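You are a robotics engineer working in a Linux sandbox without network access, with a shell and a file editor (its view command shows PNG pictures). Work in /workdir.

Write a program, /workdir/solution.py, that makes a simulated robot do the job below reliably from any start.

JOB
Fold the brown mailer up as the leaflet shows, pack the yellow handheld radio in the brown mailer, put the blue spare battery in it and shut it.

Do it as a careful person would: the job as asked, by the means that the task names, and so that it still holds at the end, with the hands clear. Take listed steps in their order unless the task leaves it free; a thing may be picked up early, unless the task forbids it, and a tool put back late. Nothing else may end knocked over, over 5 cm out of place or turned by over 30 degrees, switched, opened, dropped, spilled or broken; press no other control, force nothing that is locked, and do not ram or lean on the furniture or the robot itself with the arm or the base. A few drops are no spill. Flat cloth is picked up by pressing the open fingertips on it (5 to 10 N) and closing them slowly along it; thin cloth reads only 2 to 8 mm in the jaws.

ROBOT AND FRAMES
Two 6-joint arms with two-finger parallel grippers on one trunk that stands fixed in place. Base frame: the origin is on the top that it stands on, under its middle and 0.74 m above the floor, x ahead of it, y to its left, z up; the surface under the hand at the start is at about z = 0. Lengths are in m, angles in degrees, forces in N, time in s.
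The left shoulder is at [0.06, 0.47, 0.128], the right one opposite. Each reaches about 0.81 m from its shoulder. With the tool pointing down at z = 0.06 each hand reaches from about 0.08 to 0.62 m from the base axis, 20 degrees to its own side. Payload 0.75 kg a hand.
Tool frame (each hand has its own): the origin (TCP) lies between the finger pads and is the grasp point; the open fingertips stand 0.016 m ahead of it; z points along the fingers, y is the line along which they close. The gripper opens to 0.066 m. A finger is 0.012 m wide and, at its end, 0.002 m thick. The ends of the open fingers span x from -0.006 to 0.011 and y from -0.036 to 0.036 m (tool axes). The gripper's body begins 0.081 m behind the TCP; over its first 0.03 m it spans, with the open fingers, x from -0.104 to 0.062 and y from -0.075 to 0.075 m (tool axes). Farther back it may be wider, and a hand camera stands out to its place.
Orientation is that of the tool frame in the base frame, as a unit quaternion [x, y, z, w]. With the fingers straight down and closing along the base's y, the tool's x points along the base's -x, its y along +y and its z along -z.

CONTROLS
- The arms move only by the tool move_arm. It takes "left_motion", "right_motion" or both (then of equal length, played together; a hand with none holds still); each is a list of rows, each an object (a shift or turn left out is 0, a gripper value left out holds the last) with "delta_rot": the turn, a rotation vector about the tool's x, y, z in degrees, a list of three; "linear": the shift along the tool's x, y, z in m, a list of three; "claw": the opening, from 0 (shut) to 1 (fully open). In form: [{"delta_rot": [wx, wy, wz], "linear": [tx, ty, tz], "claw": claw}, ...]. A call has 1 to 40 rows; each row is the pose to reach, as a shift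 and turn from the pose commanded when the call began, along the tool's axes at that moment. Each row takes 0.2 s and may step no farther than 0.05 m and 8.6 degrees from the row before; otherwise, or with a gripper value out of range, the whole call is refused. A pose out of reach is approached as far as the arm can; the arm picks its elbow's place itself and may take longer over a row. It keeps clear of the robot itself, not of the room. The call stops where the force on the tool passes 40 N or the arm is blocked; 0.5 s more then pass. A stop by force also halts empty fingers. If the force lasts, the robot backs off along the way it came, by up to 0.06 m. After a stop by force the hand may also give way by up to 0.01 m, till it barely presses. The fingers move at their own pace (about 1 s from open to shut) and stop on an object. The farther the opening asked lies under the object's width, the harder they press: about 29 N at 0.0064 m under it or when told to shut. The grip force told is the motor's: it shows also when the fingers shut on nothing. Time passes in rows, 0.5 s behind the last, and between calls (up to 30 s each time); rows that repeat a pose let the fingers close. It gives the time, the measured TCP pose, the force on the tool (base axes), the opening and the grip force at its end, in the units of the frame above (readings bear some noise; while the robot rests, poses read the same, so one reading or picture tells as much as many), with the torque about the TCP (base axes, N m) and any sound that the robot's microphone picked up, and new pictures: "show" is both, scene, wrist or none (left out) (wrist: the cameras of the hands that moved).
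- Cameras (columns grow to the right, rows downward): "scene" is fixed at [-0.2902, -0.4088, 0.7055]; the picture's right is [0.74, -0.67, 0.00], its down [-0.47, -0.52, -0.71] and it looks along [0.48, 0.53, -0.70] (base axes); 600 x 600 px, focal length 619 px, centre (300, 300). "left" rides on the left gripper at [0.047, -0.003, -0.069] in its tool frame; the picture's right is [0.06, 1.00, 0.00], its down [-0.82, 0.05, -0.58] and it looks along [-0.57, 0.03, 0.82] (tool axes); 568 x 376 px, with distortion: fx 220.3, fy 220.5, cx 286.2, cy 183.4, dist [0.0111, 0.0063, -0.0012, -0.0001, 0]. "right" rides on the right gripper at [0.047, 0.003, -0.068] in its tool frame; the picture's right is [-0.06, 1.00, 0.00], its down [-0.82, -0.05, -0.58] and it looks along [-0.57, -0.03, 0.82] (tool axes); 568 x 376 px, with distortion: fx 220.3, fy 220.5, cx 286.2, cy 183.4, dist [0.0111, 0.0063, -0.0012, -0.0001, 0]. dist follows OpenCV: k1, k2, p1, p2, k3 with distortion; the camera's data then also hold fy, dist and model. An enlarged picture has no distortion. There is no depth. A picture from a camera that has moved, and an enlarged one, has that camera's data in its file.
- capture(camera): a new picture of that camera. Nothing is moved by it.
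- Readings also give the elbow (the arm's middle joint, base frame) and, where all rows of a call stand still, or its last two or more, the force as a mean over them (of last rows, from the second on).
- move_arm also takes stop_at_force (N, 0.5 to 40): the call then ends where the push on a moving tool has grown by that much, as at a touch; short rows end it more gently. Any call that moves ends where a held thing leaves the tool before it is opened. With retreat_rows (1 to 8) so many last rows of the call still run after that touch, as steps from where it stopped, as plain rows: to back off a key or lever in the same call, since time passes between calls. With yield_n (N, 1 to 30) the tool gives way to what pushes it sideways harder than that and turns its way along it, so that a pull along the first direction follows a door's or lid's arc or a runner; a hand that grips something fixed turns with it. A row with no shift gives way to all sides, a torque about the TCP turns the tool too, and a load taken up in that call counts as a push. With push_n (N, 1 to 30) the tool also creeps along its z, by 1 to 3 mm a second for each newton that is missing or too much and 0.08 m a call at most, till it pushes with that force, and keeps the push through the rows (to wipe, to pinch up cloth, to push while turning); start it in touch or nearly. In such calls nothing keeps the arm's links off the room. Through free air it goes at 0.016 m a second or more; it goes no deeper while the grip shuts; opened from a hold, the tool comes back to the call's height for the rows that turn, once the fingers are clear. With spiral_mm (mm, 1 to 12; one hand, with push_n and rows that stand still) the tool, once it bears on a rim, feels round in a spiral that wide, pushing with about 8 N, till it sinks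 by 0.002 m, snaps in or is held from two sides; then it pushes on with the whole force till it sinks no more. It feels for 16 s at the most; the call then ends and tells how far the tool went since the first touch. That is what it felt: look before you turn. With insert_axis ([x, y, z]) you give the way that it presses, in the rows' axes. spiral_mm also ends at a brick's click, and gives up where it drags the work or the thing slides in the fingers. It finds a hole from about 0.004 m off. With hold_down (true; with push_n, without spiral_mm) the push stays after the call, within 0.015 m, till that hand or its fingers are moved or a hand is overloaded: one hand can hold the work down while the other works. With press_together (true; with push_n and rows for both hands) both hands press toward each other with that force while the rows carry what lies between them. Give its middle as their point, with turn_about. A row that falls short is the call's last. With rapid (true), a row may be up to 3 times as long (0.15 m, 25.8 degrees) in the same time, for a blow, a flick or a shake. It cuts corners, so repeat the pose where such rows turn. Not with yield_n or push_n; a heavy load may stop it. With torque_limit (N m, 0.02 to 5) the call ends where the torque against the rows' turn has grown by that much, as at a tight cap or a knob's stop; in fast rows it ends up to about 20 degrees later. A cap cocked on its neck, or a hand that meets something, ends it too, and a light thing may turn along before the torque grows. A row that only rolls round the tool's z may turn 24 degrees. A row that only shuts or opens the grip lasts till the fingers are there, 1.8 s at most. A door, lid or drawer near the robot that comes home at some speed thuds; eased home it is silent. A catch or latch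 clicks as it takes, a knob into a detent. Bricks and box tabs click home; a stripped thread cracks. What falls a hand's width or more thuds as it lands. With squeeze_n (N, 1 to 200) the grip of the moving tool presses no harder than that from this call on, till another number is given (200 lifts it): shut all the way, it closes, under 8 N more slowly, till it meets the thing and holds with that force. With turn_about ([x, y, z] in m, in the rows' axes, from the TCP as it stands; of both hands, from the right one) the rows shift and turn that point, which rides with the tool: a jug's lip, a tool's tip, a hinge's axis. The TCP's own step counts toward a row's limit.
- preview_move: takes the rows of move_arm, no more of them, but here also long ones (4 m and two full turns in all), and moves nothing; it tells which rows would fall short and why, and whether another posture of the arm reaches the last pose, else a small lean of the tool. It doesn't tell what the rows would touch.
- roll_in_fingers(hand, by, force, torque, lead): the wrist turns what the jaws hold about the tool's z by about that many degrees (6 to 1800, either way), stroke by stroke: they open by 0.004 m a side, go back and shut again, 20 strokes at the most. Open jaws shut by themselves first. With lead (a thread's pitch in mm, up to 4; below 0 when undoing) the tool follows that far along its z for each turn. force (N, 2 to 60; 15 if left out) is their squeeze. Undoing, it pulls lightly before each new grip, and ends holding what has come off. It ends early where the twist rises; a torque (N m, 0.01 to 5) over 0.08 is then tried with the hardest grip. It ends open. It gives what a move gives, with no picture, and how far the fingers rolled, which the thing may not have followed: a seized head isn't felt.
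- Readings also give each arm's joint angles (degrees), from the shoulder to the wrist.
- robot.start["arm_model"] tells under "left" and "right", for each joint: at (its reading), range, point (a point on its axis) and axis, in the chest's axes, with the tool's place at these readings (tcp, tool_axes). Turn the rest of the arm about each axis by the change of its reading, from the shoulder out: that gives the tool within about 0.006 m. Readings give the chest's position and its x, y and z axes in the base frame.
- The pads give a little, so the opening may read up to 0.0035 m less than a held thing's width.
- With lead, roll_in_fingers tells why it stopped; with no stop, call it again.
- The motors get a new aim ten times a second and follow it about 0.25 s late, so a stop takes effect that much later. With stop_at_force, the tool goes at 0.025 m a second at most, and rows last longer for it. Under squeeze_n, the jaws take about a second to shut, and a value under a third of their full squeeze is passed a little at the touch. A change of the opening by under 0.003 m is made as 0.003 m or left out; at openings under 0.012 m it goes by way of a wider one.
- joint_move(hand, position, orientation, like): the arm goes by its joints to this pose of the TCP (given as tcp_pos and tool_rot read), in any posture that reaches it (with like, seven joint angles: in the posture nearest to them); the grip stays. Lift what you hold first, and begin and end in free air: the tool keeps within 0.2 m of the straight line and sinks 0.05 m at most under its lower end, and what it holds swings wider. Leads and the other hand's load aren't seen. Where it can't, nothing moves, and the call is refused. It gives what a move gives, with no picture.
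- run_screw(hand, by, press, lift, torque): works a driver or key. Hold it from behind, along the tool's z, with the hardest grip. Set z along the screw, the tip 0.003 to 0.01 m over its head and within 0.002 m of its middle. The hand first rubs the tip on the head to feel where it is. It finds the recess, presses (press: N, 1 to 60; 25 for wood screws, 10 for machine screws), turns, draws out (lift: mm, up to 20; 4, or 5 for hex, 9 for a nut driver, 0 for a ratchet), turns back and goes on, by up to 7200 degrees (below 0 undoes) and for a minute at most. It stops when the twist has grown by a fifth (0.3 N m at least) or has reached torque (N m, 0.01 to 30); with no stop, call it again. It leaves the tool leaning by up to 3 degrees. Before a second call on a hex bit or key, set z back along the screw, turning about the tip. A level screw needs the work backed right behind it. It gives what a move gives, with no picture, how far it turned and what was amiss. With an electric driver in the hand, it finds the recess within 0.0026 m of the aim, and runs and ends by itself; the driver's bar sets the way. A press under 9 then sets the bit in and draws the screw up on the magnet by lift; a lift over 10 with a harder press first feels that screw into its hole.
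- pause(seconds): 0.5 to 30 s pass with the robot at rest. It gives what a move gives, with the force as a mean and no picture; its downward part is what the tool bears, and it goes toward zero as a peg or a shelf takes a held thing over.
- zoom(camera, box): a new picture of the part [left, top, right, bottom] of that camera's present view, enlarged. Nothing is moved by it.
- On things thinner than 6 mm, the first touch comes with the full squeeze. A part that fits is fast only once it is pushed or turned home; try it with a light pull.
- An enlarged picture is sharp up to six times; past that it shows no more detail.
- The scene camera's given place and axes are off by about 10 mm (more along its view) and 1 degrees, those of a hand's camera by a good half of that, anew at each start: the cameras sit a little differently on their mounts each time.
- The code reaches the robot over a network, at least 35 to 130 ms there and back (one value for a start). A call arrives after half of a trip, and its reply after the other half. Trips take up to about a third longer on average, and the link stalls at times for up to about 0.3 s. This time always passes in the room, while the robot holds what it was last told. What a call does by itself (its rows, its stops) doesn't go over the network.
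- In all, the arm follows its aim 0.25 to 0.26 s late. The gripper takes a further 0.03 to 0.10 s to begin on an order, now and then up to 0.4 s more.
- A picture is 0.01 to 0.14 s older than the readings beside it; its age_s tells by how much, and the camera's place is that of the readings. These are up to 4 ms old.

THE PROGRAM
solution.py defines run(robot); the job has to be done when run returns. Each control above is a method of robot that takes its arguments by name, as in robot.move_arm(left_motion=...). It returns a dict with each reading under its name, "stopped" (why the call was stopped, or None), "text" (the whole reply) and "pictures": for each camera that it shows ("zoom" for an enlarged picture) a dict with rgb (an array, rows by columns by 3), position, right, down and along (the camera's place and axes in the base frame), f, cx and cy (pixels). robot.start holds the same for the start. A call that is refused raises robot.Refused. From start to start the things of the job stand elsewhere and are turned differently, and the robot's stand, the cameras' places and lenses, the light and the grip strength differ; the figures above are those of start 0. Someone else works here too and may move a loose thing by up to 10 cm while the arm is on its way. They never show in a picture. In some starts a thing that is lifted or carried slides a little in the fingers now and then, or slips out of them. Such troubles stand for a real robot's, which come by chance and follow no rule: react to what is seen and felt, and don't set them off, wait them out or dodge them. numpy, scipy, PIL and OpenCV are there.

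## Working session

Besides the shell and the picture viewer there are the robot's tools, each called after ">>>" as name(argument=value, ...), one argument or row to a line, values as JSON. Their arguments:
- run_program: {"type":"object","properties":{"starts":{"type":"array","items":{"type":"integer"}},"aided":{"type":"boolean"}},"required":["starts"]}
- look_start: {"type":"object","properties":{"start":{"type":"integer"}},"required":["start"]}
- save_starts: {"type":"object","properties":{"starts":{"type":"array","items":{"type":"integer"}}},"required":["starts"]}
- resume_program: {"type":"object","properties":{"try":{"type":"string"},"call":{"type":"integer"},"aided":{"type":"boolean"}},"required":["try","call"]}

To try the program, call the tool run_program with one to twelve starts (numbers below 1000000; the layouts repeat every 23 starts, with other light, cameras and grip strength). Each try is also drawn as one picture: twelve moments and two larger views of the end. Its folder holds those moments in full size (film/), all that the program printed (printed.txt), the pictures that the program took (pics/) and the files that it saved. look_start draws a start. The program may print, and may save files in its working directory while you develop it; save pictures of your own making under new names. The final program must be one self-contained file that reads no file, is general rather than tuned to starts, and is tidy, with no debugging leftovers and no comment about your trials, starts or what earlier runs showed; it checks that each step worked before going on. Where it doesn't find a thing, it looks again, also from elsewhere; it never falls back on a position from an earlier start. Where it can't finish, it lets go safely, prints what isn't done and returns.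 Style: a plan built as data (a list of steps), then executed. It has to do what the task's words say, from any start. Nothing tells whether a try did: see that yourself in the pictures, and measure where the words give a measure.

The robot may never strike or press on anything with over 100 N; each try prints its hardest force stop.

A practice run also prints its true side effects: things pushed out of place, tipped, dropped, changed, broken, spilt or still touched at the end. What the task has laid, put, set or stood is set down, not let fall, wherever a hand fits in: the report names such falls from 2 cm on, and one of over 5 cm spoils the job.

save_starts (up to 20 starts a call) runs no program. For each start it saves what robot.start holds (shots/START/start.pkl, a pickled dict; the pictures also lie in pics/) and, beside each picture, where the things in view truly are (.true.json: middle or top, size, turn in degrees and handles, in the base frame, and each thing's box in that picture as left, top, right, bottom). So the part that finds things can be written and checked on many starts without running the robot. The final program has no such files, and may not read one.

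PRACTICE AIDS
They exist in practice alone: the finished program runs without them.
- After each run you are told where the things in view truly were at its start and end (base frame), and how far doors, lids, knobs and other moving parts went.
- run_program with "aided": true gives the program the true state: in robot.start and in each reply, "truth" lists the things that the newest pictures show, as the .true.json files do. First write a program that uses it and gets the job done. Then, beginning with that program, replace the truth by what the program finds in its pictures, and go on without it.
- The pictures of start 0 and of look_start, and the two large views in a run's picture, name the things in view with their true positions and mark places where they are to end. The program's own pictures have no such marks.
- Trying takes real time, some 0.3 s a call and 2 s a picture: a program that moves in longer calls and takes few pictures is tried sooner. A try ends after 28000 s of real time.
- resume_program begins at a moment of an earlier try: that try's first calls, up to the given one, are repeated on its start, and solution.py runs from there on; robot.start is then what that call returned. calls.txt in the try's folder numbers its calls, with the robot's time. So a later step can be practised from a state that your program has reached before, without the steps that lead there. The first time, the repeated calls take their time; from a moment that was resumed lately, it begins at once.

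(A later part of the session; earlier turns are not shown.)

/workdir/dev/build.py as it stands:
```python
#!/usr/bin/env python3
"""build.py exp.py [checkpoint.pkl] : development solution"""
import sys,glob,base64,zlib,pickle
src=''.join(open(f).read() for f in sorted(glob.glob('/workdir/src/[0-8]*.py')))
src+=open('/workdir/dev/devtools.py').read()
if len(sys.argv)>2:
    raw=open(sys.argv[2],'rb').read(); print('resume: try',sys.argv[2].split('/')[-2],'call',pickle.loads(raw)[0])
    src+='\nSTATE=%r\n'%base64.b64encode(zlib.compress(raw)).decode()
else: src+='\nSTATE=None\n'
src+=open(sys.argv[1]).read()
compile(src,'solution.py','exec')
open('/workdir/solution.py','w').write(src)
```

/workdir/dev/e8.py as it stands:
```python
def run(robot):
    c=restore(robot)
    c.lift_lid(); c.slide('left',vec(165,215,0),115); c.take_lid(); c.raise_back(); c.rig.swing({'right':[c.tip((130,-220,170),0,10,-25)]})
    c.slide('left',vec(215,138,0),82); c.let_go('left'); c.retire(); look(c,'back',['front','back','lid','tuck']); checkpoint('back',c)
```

```bash
cd /workdir && cat src/30_vision.py dev/devtools.py dev/dry.py; ls start0/pics; ls runs | tail -30; ls runs/022_start14 runs/022_start14/pics
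```

```text
# ---------------------------------------------------------------- pictures

class View:
    """A picture, the calibrated place of its camera, and its colours relative to the green table top."""

    def __init__(self, picture, arm=None, mount=None):
        self.rgb = np.asarray(picture["rgb"])
        self.lens = {key: picture[key] for key in ("f", "fy", "cx", "cy", "dist") if key in picture}
        self.arm, self.mount = arm, arm.mount if arm else mount
        self.p = 1e3 * np.array(picture["position"], float)
        self.R = Rotation.from_matrix(np.c_[picture["right"], picture["down"], picture["along"]]).as_matrix()
        if arm:
            self.q = arm.q.copy()
            p, R = arm.chain(self.q)[:2]
            self.p, self.R = R.T @ (self.p - p), R.T @ self.R
        smooth = cv2.GaussianBlur(self.rgb.astype(np.float32), (0, 0), 0.7) + 3
        self.light = smooth.mean(2)
        red, green = np.log(smooth[..., 0] / smooth[..., 1]), np.log(smooth[..., 1] / smooth[..., 2])
        top = (red < -0.06) & (green > 0) & (green - red > 0.2) & (self.light > 35)
        cast = (np.median(red[top]), np.median(green[top])) if top.sum() > 1000 else (-0.18, 0.15)
        self.red, self.green = red - cast[0], green - cast[1]
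        self.table = (self.red < 0.1) & (np.abs(self.green) < 0.13) & (self.light > 22)
        self.card = (self.red > 0.25) & (self.red < 0.6) & (self.green > 0.04) & (self.green < 0.42) & (self.light > 25)
        self.brown = smooth[..., 0] * np.exp(-cast[0] - 0.18) - 0.5 * (smooth[..., 1] + smooth[..., 2])

    def camera(self):
        p, R = self.p + self.R @ self.mount[:3], self.R @ spin(self.mount[3:])
        if self.arm:
            tcp, tool = self.arm.chain(self.q + self.arm.zero)[:2]
            p, R = tcp + tool @ p, tool @ R
        return p, R

    def project(self, points, camera=None):
        """Pixel positions of base-frame points; those behind the camera come far outside the picture."""
        p, R = camera or self.camera()
        local = (points - p) @ R
        depth = np.maximum(local[..., 2], 1.0)
        x, y = local[..., 0] / depth, local[..., 1] / depth
        k1, k2, p1, p2, k3 = self.lens.get("dist", np.zeros(5))
        r2 = np.minimum(x * x + y * y, 4)
        gain = 1 + r2 * (k1 + r2 * (k2 + r2 * k3))
        x, y = x * gain + 2 * p1 * x * y + p2 * (r2 + 2 * x * x), y * gain + p1 * (r2 + 2 * y * y) + 2 * p2 * x * y
        pixels = np.stack([self.lens["cx"] + self.lens["f"] * x,
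                           self.lens["cy"] + self.lens.get("fy", self.lens["f"]) * y], -1)
        return np.where(local[..., 2:] > 20, pixels, -1e4)

    def holds(self, pixels, margin=0):
        height, width = self.light.shape
        return (pixels > margin).all(-1) & (pixels[..., 0] < width - margin) & (pixels[..., 1] < height - margin)

    @staticmethod
    def sample(image, pixels):
        return map_coordinates(image.astype(np.float32), [pixels[..., 1] - 0.5, pixels[..., 0] - 0.5], order=1)


class Edges:
    """The mailer's edges that a view should show against the table, and where it does show them."""

    def __init__(self, view, mailer, reach):
        self.view, self.mailer = view, mailer
        camera = view.camera()
        turns, shifts = (part[EDGE_OWNERS] for part in mailer.frames())
        placed = lambda flat: np.einsum("nij,nj->ni", turns, flat) + shifts
        rays = camera[0] - placed(EDGE_POINTS)
        facing = np.einsum("ni,ni->n", turns[:, :, 2], rays) / np.linalg.norm(rays, axis=1)
        flat = EDGE_POINTS + np.sign(facing)[:, None] * EZ * CARD / 2
        pixels = view.project(placed(flat), camera)
        outward = view.project(placed(flat + EDGE_NORMALS), camera) - pixels
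        normals = view.project(placed(flat + np.cross(EDGE_NORMALS, EZ)), camera) - pixels
        normals = normals[:, ::-1] * (1, -1) / (np.linalg.norm(normals, axis=1, keepdims=True) + 1e-9)
        scale = (normals * outward).sum(1)
        normals *= np.sign(scale)[:, None]
        keep = np.flatnonzero(view.holds(pixels, 5) & (np.abs(facing) > 0.15))
        meets = lambda mm: mailer.range_along(camera[0], placed(flat + mm * EDGE_NORMALS)[keep] - camera[0])
        keep = keep[(meets(-0.5) > 0.99) & np.isinf(meets(3.5))]
        narrow = np.isfinite(meets(9))
        if reach > 8:
            keep, narrow = keep[~narrow], narrow[~narrow]
        self.expected = len(keep)
        shift, found = self.search(pixels[keep], normals[keep], reach, narrow)
        keep = keep[found]
        self.flat, self.owners, self.normals = flat[keep], EDGE_OWNERS[keep], normals[keep]
        self.seen = pixels[keep] + shift[found, None] * self.normals

    def search(self, pixels, normals, reach, narrow):
        """Along each normal, the nearest good step from card to something else."""
        steps = np.arange(-reach - 10, reach + 10.01, 0.5)
        lines = pixels[:, None] + steps[None, :, None] * normals[:, None]
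        total = lambda image: np.pad(np.cumsum(self.view.sample(image, lines), 1), ((0, 0), (1, 0)))
        card, table, brown = total(self.view.card), total(self.view.table), self.view.sample(self.view.brown, lines)
        k = np.arange(20, len(steps) - 20)
        drop = (brown[:, k - 1] - brown[:, k + 1]) * self.view.holds(lines[:, k], 3)
        on_card = (card[:, k - 2] - card[:, k - 10]) / 8 > 0.7
        on_table = ((table[:, k + 20] - table[:, k + 3]) / 17 > 0.35) | (narrow[:, None] & (drop > 3))
        score = drop * on_card * on_table * (1 - 0.5 * np.abs(steps[k]) / reach)
        rows, best = np.arange(len(pixels)), score.argmax(1)
        found = (score[rows, best] > 1) & (best > 0) & (best < len(k) - 1)
        best = np.clip(best, 1, len(k) - 2)
        a, b, c = drop[rows, best - 1], drop[rows, best], drop[rows, best + 1]
        return steps[k][best] + 0.5 * np.clip(0.5 * (a - c) / (a - 2 * b + c - 1e-6), -1, 1), found

    def misfit(self, frames=None):
        turns, shifts = frames or self.mailer.frames()
        points = np.einsum("nij,nj->ni", turns[self.owners], self.flat) + shifts[self.owners]
        return ((self.view.project(points) - self.seen) * self.normals).sum(1)

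    def agreeing(self):
        return np.abs(self.misfit()) < 1.5


def fit(views, mailer, unknowns, reaches, centres=None):
    """Adjust the unknowns, given as (array, index, spread), till the mailer's edges lie where the views show them."""
    get = lambda: np.array([array[index] for array, index, _ in unknowns])
    spread = np.array([s for _, _, s in unknowns], float)
    centres = get() if centres is None else centres

    def misfit(values):
        for (array, index, _), value in zip(unknowns, values):
            array[index] = value
        frames = mailer.frames()
        return np.concatenate([e.misfit(frames) for e in edges])

    for reach in reaches:
        edges = [Edges(view, mailer, reach) for view in views]
        values = get()
        base = misfit(values)
        J = np.array([(misfit(values + 0.01 * e) - base) / 0.01 for e in np.eye(len(values))]).T
        step = np.zeros(len(values))
        for _ in range(5):
            weight = 1 / (1 + ((base + J @ step) / (0.15 * reach)) ** 2) / (0.4 * reach) ** 2
            information = J.T @ (J * weight[:, None]) + np.diag(spread ** -2)
            step = -np.linalg.solve(information, J.T @ (weight * base) + (values - centres) / spread ** 2)
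        misfit(values + step)
    return edges, np.sqrt(np.diag(np.linalg.inv(information)))


def loose(array, spreads):
    return [(array, index, spread) for index, spread in enumerate(spreads)]


def search_blank(views, turns):
    """The place at which the flat blank best covers the card that the views show."""
    cell, half = 4.0, 85
    grid = np.stack([*np.meshgrid(np.arange(-400, 800, cell), np.arange(-500, 700, cell)), np.full((300, 300), CARD)], -1)
    evidence = np.zeros(grid.shape[:2], np.float32)
    for view in views:
        evidence += view.sample(1.0 * view.card - view.table, view.project(grid))
    best = (-np.inf, None)
    for turn in turns:
        shape = np.zeros((2 * half + 1, 2 * half + 1), np.uint8)
        for panel in PANELS.values():
            corners = np.array(panel[3]) @ spin(turn * EZ)[:2, :2].T / cell + half
            cv2.fillPoly(shape, [np.round(16 * corners).astype(np.int32)], 1, shift=4)
        pattern = 2 * shape.astype(np.float32) - cv2.dilate(shape, np.ones((11, 11), np.uint8))
        _, score, _, (column, row) = cv2.minMaxLoc(cv2.matchTemplate(evidence, pattern, cv2.TM_CCORR))
        if score > best[0]:
            best = score, vec(*grid[row + half, column + half, :2], turn)
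    return best[1]

# ---- development only
import pickle, base64, zlib, time
np.set_printoptions(precision=1,suppress=True,linewidth=200)
class Dev:
    n=0; T={}; scene=None; saved=[]
_call=Rig.call
def _devcall(self,control,**a):
    r=_call(self,control,**a); Dev.n+=1; Dev.t=r.get('time_s',getattr(Dev,'t',0))
    for t in r.get('truth',[]) or []:
        if t['name'].startswith('brown mailer'): t['n']=Dev.n
        Dev.T[t['name'].replace('brown mailer ','')]=t
    extra=[l for l in r['text'].split('\n') if not l.startswith(('time_s','left_','right_','chest','left joints','right joints','stops so far'))]
    if extra and control in('move_arm','joint_move'): print('   !!',Dev.n,extra)
    return r
Rig.call=_devcall
def short(k): return k.replace('left ','L').replace('right ','R').replace(' wall','').replace(' flap','').replace('lid wing','wing').replace('back ear','be').replace('front ear','fe').replace('wall ','')
def angles(tag=''):
    m=Dev.T.get('brown mailer')
    if m: print('   >',tag,' '.join(f"{short(k)}={t['now']:.0f}{'' if t.get('n',0)>=Dev.n-2 else '?'}" for k,t in sorted(Dev.T.items()) if 'now' in t and abs(t['now'])>0.9),[round(x*1e3) for x in m['centre']],m['yaw'],'tilt',m['tilt'])
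def checkpoint(name,obj):
    rig=obj.rig; rb=rig.robot; rig.robot=None
    open(f'ck_{name}.pkl','wb').write(pickle.dumps((Dev.n,flat(obj)))); rig.robot=rb; print('== checkpoint',name,'call',Dev.n,'t',Dev.t)
def flat(o):
    if type(o).__module__==Rig.__module__: return ('@obj',type(o).__name__,flat(o.__dict__))
    if isinstance(o,dict): return {k:flat(v) for k,v in o.items()}
    if isinstance(o,list): return [flat(v) for v in o]
    return o
def unflat(o):
    if isinstance(o,tuple) and len(o)==3 and isinstance(o[0],str) and o[0]=='@obj':
        x=object.__new__(globals()[o[1]]); x.__dict__.update(unflat(o[2])); return x
    if isinstance(o,dict): return {k:unflat(v) for k,v in o.items()}
    if isinstance(o,list): return [unflat(v) for v in o]
    return o
def restore(robot,cls=None):
    n,o=pickle.loads(zlib.decompress(base64.b64decode(STATE))); o=unflat(o); o.rig.robot=robot; o.arms=o.rig.arms; Dev.n=n; o.__class__=[v for v in globals().values() if isinstance(v,type) and issubclass(v,Cell)][-1]
    return o
def say(c,tag,hs=HANDS):
    o=f"{tag}"
    for h in hs:
        a=c.arms[h]; p=a.point(a.goal.at)
        o+=f" | {h[0]} tip{c.mailer.local(p)} err{c.mailer.R.T@(p-a.goal.p-a.goal.R@a.goal.at)} F{c.mailer.R.T@a.force} w{a.width:.1f}"
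    print(o)
def zoom(c,X,half):
    v=Dev.scene=Dev.scene or c.view('scene'); px=v.project(X); p,R=v.camera(); h=min(299,half*v.lens['f']/((X-p)@R[:,2]))
    px=np.clip(px,h,600-h); return c.view('scene',[px[0]-h,px[1]-h,px[0]+h,px[1]+h])
def truth_place(c):
    loc={'lid':(171.3,0),'tuck flap':(252.5,0),'back wall':(86.5,0)}
    m=Dev.T['brown mailer']; return vec(m['centre'][0]*1e3,m['centre'][1]*1e3,m['yaw']+90)
DRY=False
def look(c,tag,panels=(),cams=('left','right','scene'),slack=5,keep=True):
    was=c.mailer.place.copy(); wf=c.mailer.folds.copy(); e,s=c.locate(cams,panels,slack); m=c.mailer
    print('  look',tag,was,'->',m.place,' '.join(f"{short(n)}={m[n]:.0f}±{s[2+NAMES.index(n)]:.0f}" for n in panels),[(int(x.agreeing().sum()),x.expected) for x in e]); angles()
    if not keep: m.place[:]=was; m.folds[:]=wf
"""dry.py [-v]: run solution.py kinematically from its STATE; prints joint ranges and clearances per move"""
import sys,pickle
from scipy.spatial import cKDTree
exec(open('/workdir/solution.py').read())
def box(lo,hi,s=8):
    g=np.stack(np.meshgrid(*[np.linspace(a,b,max(2,int((b-a)/s)+1)) for a,b in zip(lo,hi)]),-1).reshape(-1,3)
    return g[((g==np.array(lo))|(g==np.array(hi))).any(1)]
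PARTS={'rail':box((-22,-75,-111),(22,75,-81)),'mount':box((-104,-25,-125),(0,25,-81)),'cam':box((25,-25,-111),(65,25,-62)),'wrist':box((-35,-35,-225),(35,35,-111),12)}
def cloud(arm,q,claw):
    p,R,pts,_=arm.chain(q+arm.zero); F=[]
    for d in range(18,98,6):
        w=min(28,6+d*.34); t=min(27,2+d*.36)
        for s in(1,-1): F+=[(x,s*(33*claw+y),16-d) for x in np.linspace(-w,w,7) for y in(0,t)]
    C={k:v@R.T+p for k,v in {**PARTS,'finger':np.array(F)}.items()}
    C['arm']=np.array([pts[2]+(pts[4]-pts[2])*k+o for k in np.linspace(0,1,12) for o in np.vstack([np.eye(3),-np.eye(3)])*30])
    return C
G=np.stack(np.meshgrid(np.arange(-120,283,4.),np.arange(-228,229,4.)),-1).reshape(-1,2)
PP=[(lambda g:np.c_[g,np.full(len(g),1.5)])(G[inside(G,p[3])]) for p in PANELS.values()]
OWN=np.concatenate([[i]*len(p) for i,p in enumerate(PP)])
class Mock:
    def __getattr__(s,k):
        def f(**a):
            if k=='pause': Dev.t+=a['seconds']
            return {'text':'','stopped':None}
        return f
VERB='-v' in sys.argv; last={}
def play(self,aims,**o):
    import inspect
    who=[f.function for f in inspect.stack()[1:5] if f.function not in('move','swing','<module>')][:2]
    m=CELL[0].mailer; n=len(next(iter(aims.values()))); best={}; now=np.r_[m.place,m.folds]; was=last.get('m',now); last['m']=now
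    Q={h:np.array(LOG[h][-n:] if len(LOG[h])>=n else LOG[h]+LOG[h][-1:]*(n-len(LOG[h]))) if LOG[h] else None for h in aims}
    for i in range(n):
        t=Mailer(); x=was+(now-was)*(i+1)/n if not o.get('rapid') else now; t.place,t.folds=x[:3],x[3:]
        tree=cKDTree(np.vstack([p@R.T+s for p,R,s in zip(PP,*t.frames())]))
        C={h:cloud(a,Q[h][i] if Q.get(h) is not None else a.goal_q,aims[h][i][1] if h in aims else a.goal.claw) for h,a in self.arms.items()}
        A={h:np.vstack(list(c.values())) for h,c in C.items()}
        d={'hands':cKDTree(A['left']).query(A['right'],distance_upper_bound=99)[0].min()}
        for h,c in C.items():
            d[h[0]+'.post']=np.hypot(A[h][:,0]+.08*A[h][:,2],A[h][:,1]).min()-25; d[h[0]+'.table']=min(v[:,2].min() for k,v in c.items() if k!='finger'); d[h[0]+'.leaflet']=np.where(A[h][:,1]>-190,.85*(np.interp(A[h][:,1],(-135,0,100,300),(392,433,434,402))-A[h][:,0]+.66*A[h][:,2]),99).min()
            d[h[0]+'.base']=np.where(A[h][:,2]<150,np.hypot(A[h][:,0]-60,np.abs(A[h][:,1])-470)-60,99).min()
            for k,v in c.items():
                dd,ii=tree.query(v,distance_upper_bound=12)
                for j in np.flatnonzero(dd<(4 if k=='finger' else 9)):
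                    if k=='finger' and NAMES[OWN[ii[j]]]=='front' and (aims[h][i][1] if h in aims else self.arms[h].goal.claw)<.05: continue
                    key=f"{h[0]}.{k}/{short(NAMES[OWN[ii[j]]])}"; d[key]=min(d.get(key,99),dd[j]-1.5)
        for k,v in d.items(): best[k]=min(best.get(k,99),v)
    bad={k:round(v) for k,v in best.items() if v<15}
    for h in aims:
        a=self.arms[h]; R=np.array([a.aim]+[r[0] for r in aims[h]]); P=[a.chain(q)[:2] for q in R]; k=3 if o.get('rapid') else 1
        if max(np.linalg.norm(b[0]-c[0]) for b,c in zip(P,P[1:]))>48*k or max(np.linalg.norm(turn_of(b[1].T@c[1])) for b,c in zip(P,P[1:]))>8.4*k: pass
        if R[:,4].min()<20: bad[h[0]+'.wristangle']=round(R[:,4].min())
        if R[:,2].min()<25 or R[:,2].max()>160: bad[h[0]+'.elbow']=(round(R[:,2].min()),round(R[:,2].max()))
        if np.abs(R[:,5]).max()>165: bad[h[0]+'.rotate']=round(np.abs(R[:,5]).max())
        if np.abs(np.diff(R,axis=0)).max()>16: bad[h[0]+'.jstep']=round(np.abs(np.diff(R,axis=0)).max())
        a.aim=R[-1]; a.q=a.goal_q.copy(); a.width=66*a.goal.claw
    for h in LOG: LOG[h].clear()
    Dev.t+=.2*n+.6
    if VERB or bad: print(f'  {Dev.t:.0f}s',*who,n,str(bad).replace("'",""),*([f"{h[0]}{self.arms[h].q.round().astype(int)}" for h in aims] if VERB else []))
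LOG={h:[] for h in HANDS}; _af=Arm.aim_for
def af(self,way,q): LOG[self.name].append(q); return _af(self,way,q)
Arm.aim_for=af; CELL=[]; _res=restore
def restore(r): CELL.append(_res(r)); return CELL[0]
Dev.t=0
Rig.play=play; Cell.view=lambda *a,**k:None; Cell.locate=lambda *a,**k:None; say=lambda c,t,h=0:None; checkpoint=lambda *a:None; zoom=lambda *a:None; look=lambda *a,**k:None; angles=lambda *a:None; DRY=True
run(Mock()); print('time',round(Dev.t))
000_left.json
000_left.png
000_right.json
000_right.png
000_scene.json
000_scene.png
002_start1
004_start1
005_start7
006_start21
007_start14
008_start10
008_start14
008_start21
009_start21
010_start14
011_start14
012_start14
013_start14
014_start14
015_start14
016_start14
017_start14
018_start14
019_start14
020_start14
021_start14
022_start14
runs/022_start14:
calls.txt
ck_back.pkl
film
film.png
pics
printed.txt
solution.py

runs/022_start14/pics:
079_right.json
079_right.png
082_scene.json
082_scene.png
084_right.json
084_right.png
085_scene.json
085_scene.png
087_scene.json
087_scene.png
089_scene.json
089_scene.png
099_left.json
099_left.png
100_right.json
100_right.png
101_scene.json
101_scene.png
```

View /workdir/start0/pics/000_scene.png

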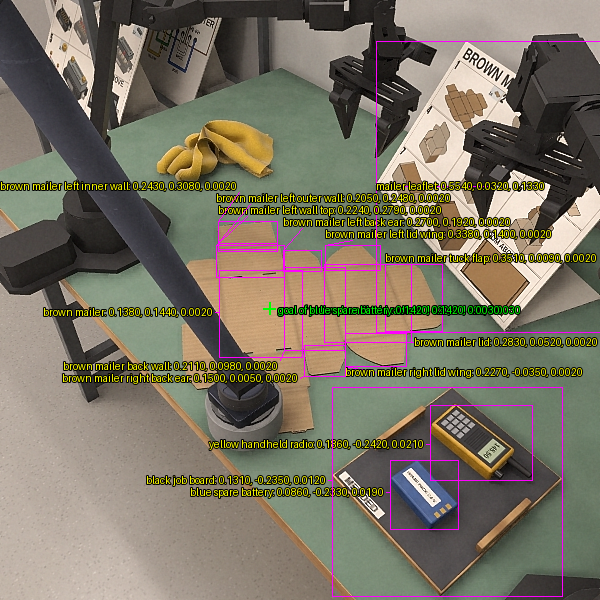

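View /workdir/runs/022_start14/film.png

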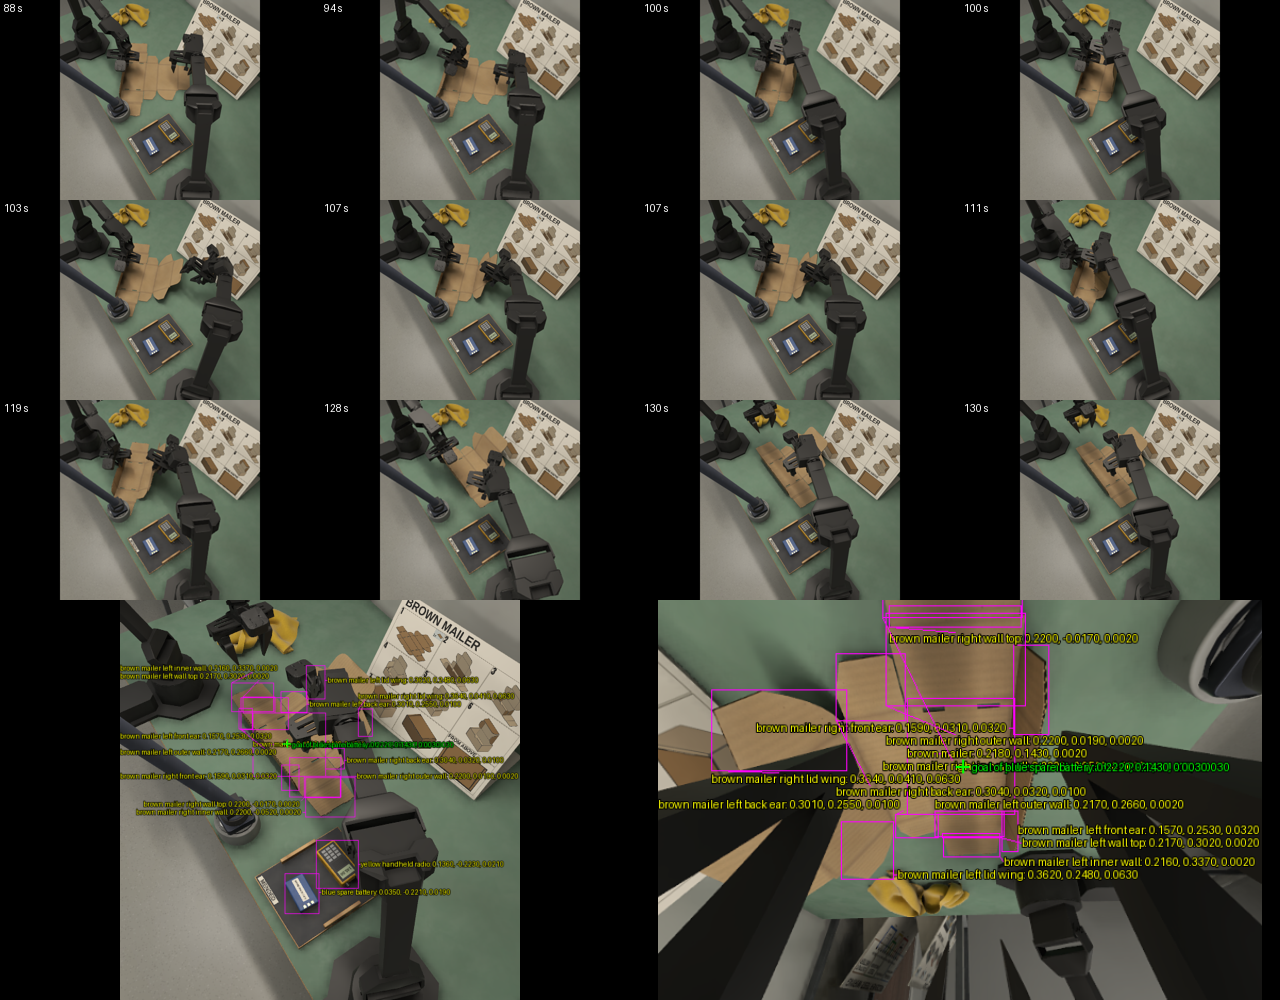

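```bash
cd /workdir && cat runs/022_start14/printed.txt | head -60; ls tmp pics | head -80
```

```text
edge | l tip[-44.1  25.5  21.8] err[-1.4  0.5 -0.9] F[-6.   2.2  9. ] w2.0 | r tip[279.3 -27.2  -0. ] err[-3.2 -2.2 -0.7] F[ 8.6 -5.6  4.8] w65.9
lifted | r tip[274.6 -28.5  38.2] err[-1.8 -3.5 -7.3] F[ 5.9 -1.9 -3. ] w65.9
   >  back=5 front=120 lid=6 Rfe=-1 tuck=2 [155, 149, 2] -133.0 tilt 0
up | l tip[-52.9  25.9  24.2] err[-3.1  0.9 -0.9] F[ 0.6  0.2 10.9] w2.0 | r tip[120.5 -24.7 167.4] err[0.5 0.3 4.9] F[ 3.4 -8.   6.3] w65.9
   >  front=102 lid=85 Rfe=-1 tuck=9 [155, 151, 2] -132.0 tilt 0
  look lid [155. 145. -42.] -> [152.1 148.5 -42.2] back=1±1 lid=37±1 tuck=2±1 [(100, 175), (309, 405)]
   >  front=102 Lfe=-1 lid=38 Rfe=-1 [155, 151, 2] -132.0 tilt 0
pinched | l tip[-48.7  25.1  24.3] err[-3.2  0.9 -0.9] F[ 0.5 -0.6 10.9] w2.0 | r tip[164.8 -40.7  63.2] err[-0.1 -0.7 -3.8] F[-0.5 -0.9 -2.2] w2.0
   >  front=102 Lfe=-1 lid=53 Rfe=-1 tuck=1 [155, 151, 2] -132.0 tilt 0
over | l tip[-63.7  29.8  24.2] err[-4.7  4.8 -0.8] F[-6.5  3.8 17.3] w2.0 | r tip[ 45.  -39.5 111.9] err[ 18.6   0.5 -10.4] F[13.9 -9.8  8.2] w20.3
   >  back=40 front=81 lid=82 Rfe=-1 tuck=-39 [151, 158, 2] -133.0 tilt 0
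  look back [215. 138.   0.] -> [215.4 140.9   0.5] front=77±0 back=67±2 lid=-25±5 tuck=0±8 [(222, 449), (217, 444), (214, 417)]
   >  back=15? front=79? lid=43? Rfe=-1 tuck=-18? [218, 143, 2] -89.0 tilt 0
== checkpoint back call 78 t 129.3
pics:

tmp:
a.png
leaf.png
loc.pkl
m0.png
m1.png
m2.png
m3.png
```

View /workdir/tmp/leaf.png

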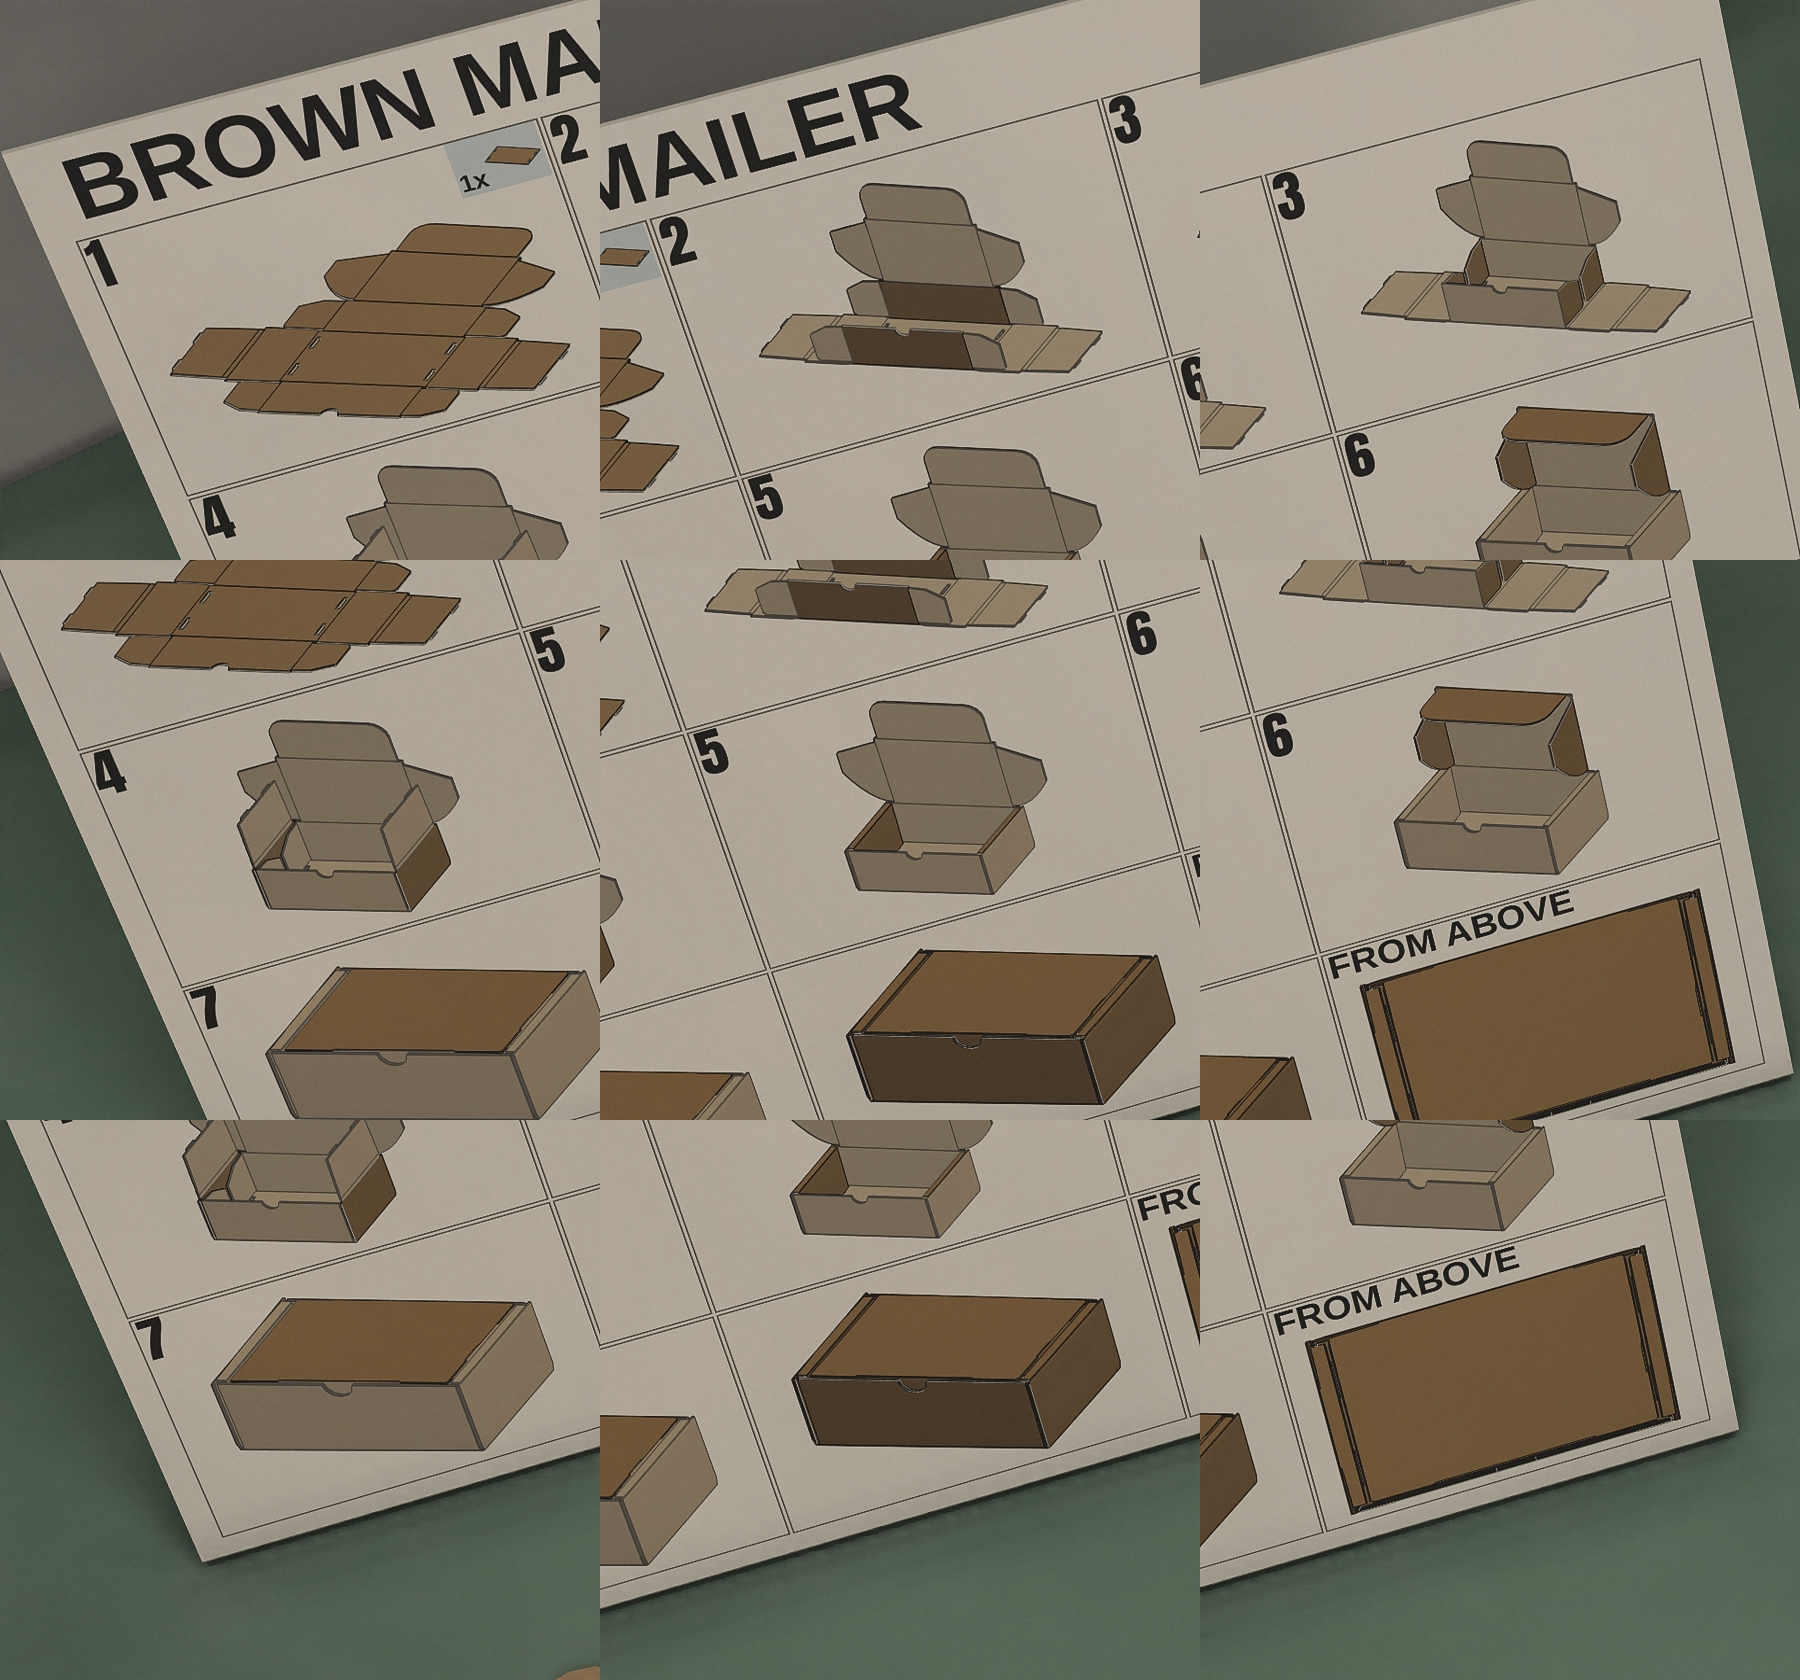

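```bash
cd /workdir && for g in "160,190,-10" "165,180,-15" "160,175,-18"; do sed -i "s/c.lift_lid(); c.slide('left',vec([^)]*)/c.lift_lid(); c.slide('left',vec($g)/" dev/e8.py; python3 dev/build.py dev/e8.py runs/020_start14/ck_front.pkl >/dev/null; echo "== $g"; python3 dev/dry.py 2>&1 | tail -14; done
```

```text
== 160,190,-10
  17s take_lid run 13 {r.mount/tuck: 6, r.cam/Rwing: 7, r.finger/lid: -1, r.finger/Rwing: -1, r.finger/tuck: -1}
  20s raise_back run 11 {r.mount/tuck: 6, r.finger/lid: -1, r.finger/Rwing: -1, r.finger/tuck: -1, r.cam/Rwing: 7}
  22s raise_back run 7 {r.mount/tuck: 0, r.cam/Rwing: 3, r.finger/lid: -1, r.finger/Rwing: -1, r.finger/tuck: -1}
  29s raise_back run 6 {r.mount/tuck: 6, r.cam/Rwing: 7, r.finger/lid: 0, r.finger/Rwing: 1, r.finger/tuck: 2}
  31s raise_back run 7 {r.mount/tuck: 6, r.finger/lid: -1, r.finger/Rwing: -1, r.finger/tuck: 0}
  36s let_go run 7 {l.finger/front: 2}
time 38
== 165,180,-15
  16s take_lid run 13 {r.mount/tuck: 6, r.cam/Rwing: 7, r.finger/lid: -1, r.finger/Rwing: -1, r.finger/tuck: -1}
  19s raise_back run 11 {r.mount/tuck: 6, r.finger/lid: -1, r.finger/Rwing: -1, r.finger/tuck: -1, r.cam/Rwing: 7}
  21s raise_back run 7 {r.mount/tuck: 0, r.cam/Rwing: 3, r.finger/lid: -1, r.finger/Rwing: -1, r.finger/tuck: -1}
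  28s raise_back run 6 {r.mount/tuck: 6, r.cam/Rwing: 7, r.finger/lid: 0, r.finger/Rwing: 1, r.finger/tuck: 2}
  30s raise_back run 7 {r.mount/tuck: 6, r.finger/lid: -1, r.finger/Rwing: -1, r.finger/tuck: 0}
  35s let_go run 7 {l.finger/front: 2}
time 36
== 160,175,-18
  16s take_lid run 13 {r.mount/tuck: 6, r.cam/Rwing: 7, r.finger/lid: -1, r.finger/Rwing: -1, r.finger/tuck: -1}
  19s raise_back run 11 {r.mount/tuck: 6, r.finger/lid: -1, r.finger/Rwing: -1, r.finger/tuck: -1, r.cam/Rwing: 7}
  21s raise_back run 7 {r.mount/tuck: 0, r.cam/Rwing: 3, r.finger/lid: -1, r.finger/Rwing: -1, r.finger/tuck: -1}
  28s raise_back run 6 {r.mount/tuck: 6, r.cam/Rwing: 7, r.finger/lid: 0, r.finger/Rwing: 1, r.finger/tuck: 2}
  30s raise_back run 7 {r.mount/tuck: 6, r.finger/lid: -1, r.finger/Rwing: -1, r.finger/tuck: 0}
  35s let_go run 7 {l.finger/front: 2}
time 36
```

```bash
cd /workdir && sed -i "s/c.lift_lid(); c.slide('left',vec([^)]*)/c.lift_lid(); c.slide('left',vec(165,180,-15)/" dev/e8.py; python3 dev/build.py dev/e8.py runs/020_start14/ck_front.pkl
```

```text
resume: try 020_start14 call 53
```

>>> resume_program(
  try="020_start14",
  call=53,
  aided=true,
)

```text
start 14: the program ran to its end; ended at 134 s after 29 calls; force stops 0; side effects: none; picture: runs/023_start14/film.png
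truly, at the start (base frame, m): brown mailer middle [0.156, 0.147, 0.002], turned -92.0 degrees; yellow handheld radio middle [0.136, -0.223, 0.021], turned -86.0 degrees; brown mailer inside top [0.16, 0.147, 0.003], turned -92.0 degrees; blue spare battery middle [0.035, -0.221, 0.019], turned -93.0 degrees; brown mailer lid middle [0.327, 0.141, 0.002], turned to -0.0 degrees (shut 90.0, open 0.0); brown mailer back wall middle [0.242, 0.144, 0.002], turned to -0.0 degrees (shut 90.0, open 0.0); brown mailer left lid wing middle [0.331, 0.244, 0.002], turned to 0.0 degrees (shut 90.0, open 0.0); brown mailer left back ear middle [0.245, 0.255, 0.002], turned to 0.0 degrees (shut 90.0, open 0.0); brown mailer tuck flap middle [0.408, 0.138, 0.002], turned to -0.0 degrees (shut 90.0, open 0.0); brown mailer right lid wing middle [0.323, 0.037, 0.002], turned to 0.0 degrees (shut 90.0, open 0.0); brown mailer right back ear middle [0.237, 0.033, 0.002], turned to 0.0 degrees (shut 90.0, open 0.0); brown mailer left outer wall middle [0.161, 0.271, 0.002], turned to -0.0 degrees (shut 90.0, open 0.0); brown mailer left wall top middle [0.162, 0.307, 0.002], turned to 0.0 degrees (shut 90.0, open 0.0); brown mailer right inner wall middle [0.148, -0.047, 0.002], turned to 0.0 degrees (shut 90.0, open 0.0); mailer leaflet middle [0.565, -0.026, 0.133], turned -82.0 degrees; brown mailer right outer wall middle [0.151, 0.024, 0.002], turned to -0.0 degrees (shut 90.0, open 0.0)
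truly, at the end (base frame, m): brown mailer middle [0.217, 0.144, 0.002], turned -90.0 degrees; yellow handheld radio middle [0.136, -0.223, 0.021], turned -86.0 degrees; brown mailer inside top [0.221, 0.144, 0.003], turned -90.0 degrees; blue spare battery middle [0.035, -0.221, 0.019], turned -93.0 degrees; brown mailer left lid wing middle [0.32, 0.249, 0.107], turned to 0.2 degrees (shut 90.0, open 0.0); brown mailer right lid wing middle [0.321, 0.042, 0.107], turned to 0.1 degrees (shut 90.0, open 0.0); brown mailer left front ear middle [0.157, 0.255, 0.032], turned to 0.1 degrees (shut 90.0, open 0.0); brown mailer left back ear middle [0.28, 0.256, 0.031], turned to -0.9 degrees (shut 90.0, open 0.0); brown mailer right front ear middle [0.158, 0.033, 0.032], turned to -1.1 degrees (shut 90.0, open 0.0); brown mailer right back ear middle [0.282, 0.034, 0.031], turned to -0.9 degrees (shut 90.0, open 0.0); brown mailer left wall top middle [0.216, 0.304, 0.002], turned to -0.0 degrees (shut 90.0, open 0.0); brown mailer left outer wall middle [0.216, 0.268, 0.002], turned to 0.3 degrees (shut 90.0, open 0.0); brown mailer right wall top middle [0.219, -0.015, 0.002], turned to 0.0 degrees (shut 90.0, open 0.0); brown mailer left inner wall middle [0.216, 0.339, 0.002], turned to -0.0 degrees (shut 90.0, open 0.0); brown mailer right outer wall middle [0.218, 0.021, 0.002], turned to 0.1 degrees (shut 90.0, open 0.0); brown mailer right inner wall middle [0.219, -0.05, 0.002], turned to -0.0 degrees (shut 90.0, open 0.0)
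truly, parts that move: brown mailer lid turns from 90 (shut) to 0 (open) degrees: -0 at the start, -61.9 to 85.4 on the way, -18.2 at the end; brown mailer back wall turns from 90 (shut) to 0 (open) degrees: -0 at the start, -0 to 138.7 on the way, 73 at the end; brown mailer left lid wing turns from 90 (shut) to 0 (open) degrees: 0 at the start, 0 to 0.2 on the way, 0.2 at the end; brown mailer left back ear turns from 90 (shut) to 0 (open) degrees: 0 at the start, -5.8 to 0.2 on the way, -0.9 at the end; brown mailer tuck flap turns from 90 (shut) to 0 (open) degrees: -0 at the start, -1.5 to 8.4 on the way, -1.5 at the end; brown mailer right lid wing turns from 90 (shut) to 0 (open) degrees: 0 at the start, 0 to 0.1 on the way, 0.1 at the end; brown mailer right back ear turns from 90 (shut) to 0 (open) degrees: 0 at the start, -5.8 to 0.2 on the way, -0.9 at the end; brown mailer left outer wall turns from 90 (shut) to 0 (open) degrees: -0 at the start, -0 to 2.1 on the way, 0.3 at the end
edge | l tip[-43.9  25.4  21.9] err[-1.2  0.4 -0.8] F[-5.3  1.3  8.9] w2.0 | r tip[279.4 -26.9   0.1] err[-3.1 -1.9 -0.6] F[ 9.9 -4.8  6.1] w65.9
lifted | r tip[274.7 -28.3  37.3] err[-1.7 -3.3 -8.2] F[ 6.  -1.9 -1.5] w65.9
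   >  back=5 front=120 lid=6 Rfe=-1 tuck=2 [155, 149, 2] -133.0 tilt 0
up | l tip[-53.1  26.   24.1] err[-3.3  1.  -1.1] F[ 1.6 -0.4 11.4] w2.0 | r tip[120.3 -24.7 167.3] err[0.3 0.3 4.8] F[ 3.5 -7.1  6.7] w65.9
   >  front=102 lid=85 Rfe=-1 tuck=8 [155, 150, 2] -132.0 tilt 0
  look lid [165. 180. -15.] -> [162.7 179.3 -17. ] back=1±0 lid=37±1 tuck=-2±1 [(106, 205), (429, 550)]
   >  front=116 Lfe=-1 lid=38 Rfe=-1 [165, 181, 2] -107.0 tilt 0
pinched | l tip[-43.9  24.7  22.4] err[-1.1 -0.1 -0.9] F[-2.4  3.   8.3] w2.0 | r tip[158.4 -41.4  47.6] err[-0.5  0.6 -1.4] F[ 2.8  4.8 -1.3] w2.0
   >  front=116 Lfe=-1 lid=49 Rfe=-1 tuck=1 [166, 182, 2] -107.0 tilt 0
over | l tip[-57.9  28.2  24.3] err[-3.1  3.2 -1.2] F[-3.3 -0.3 10. ] w2.0 | r tip[ 90.5 -40.2 136.7] err[17.5  1.8 10.5] F[ 8.4 -3.9  1.7] w2.7
   >  back=8 front=112 Lfe=-1 Louter=2 lid=65 Rfe=-1 [158, 187, 22] -107.0 tilt 22
over | l tip[-62.   28.   23.8] err[-3.   3.  -1.2] F[-3.7  0.1  8.4] w2.0 | r tip[ 10.7 -40.3 104.9] err[-11.1   1.7   0. ] F[-0.1  7.  10.3] w2.3
   >  back=137 front=79 Lbe=-2 lid=-59 Rbe=-2 Rfe=-1 tuck=-2 [161, 184, 2] -109.0 tilt 0
  look back [215. 138.   0.] -> [214.3 142.3   0.4] front=77±0 back=71±0 lid=-15±1 tuck=-5±1 [(338, 451), (295, 447), (301, 419)]
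   >  back=73? front=79? lid=-18? Rfe=-1 tuck=-2? [217, 144, 2] -90.0 tilt 0
== checkpoint back call 82 t 133.4
```

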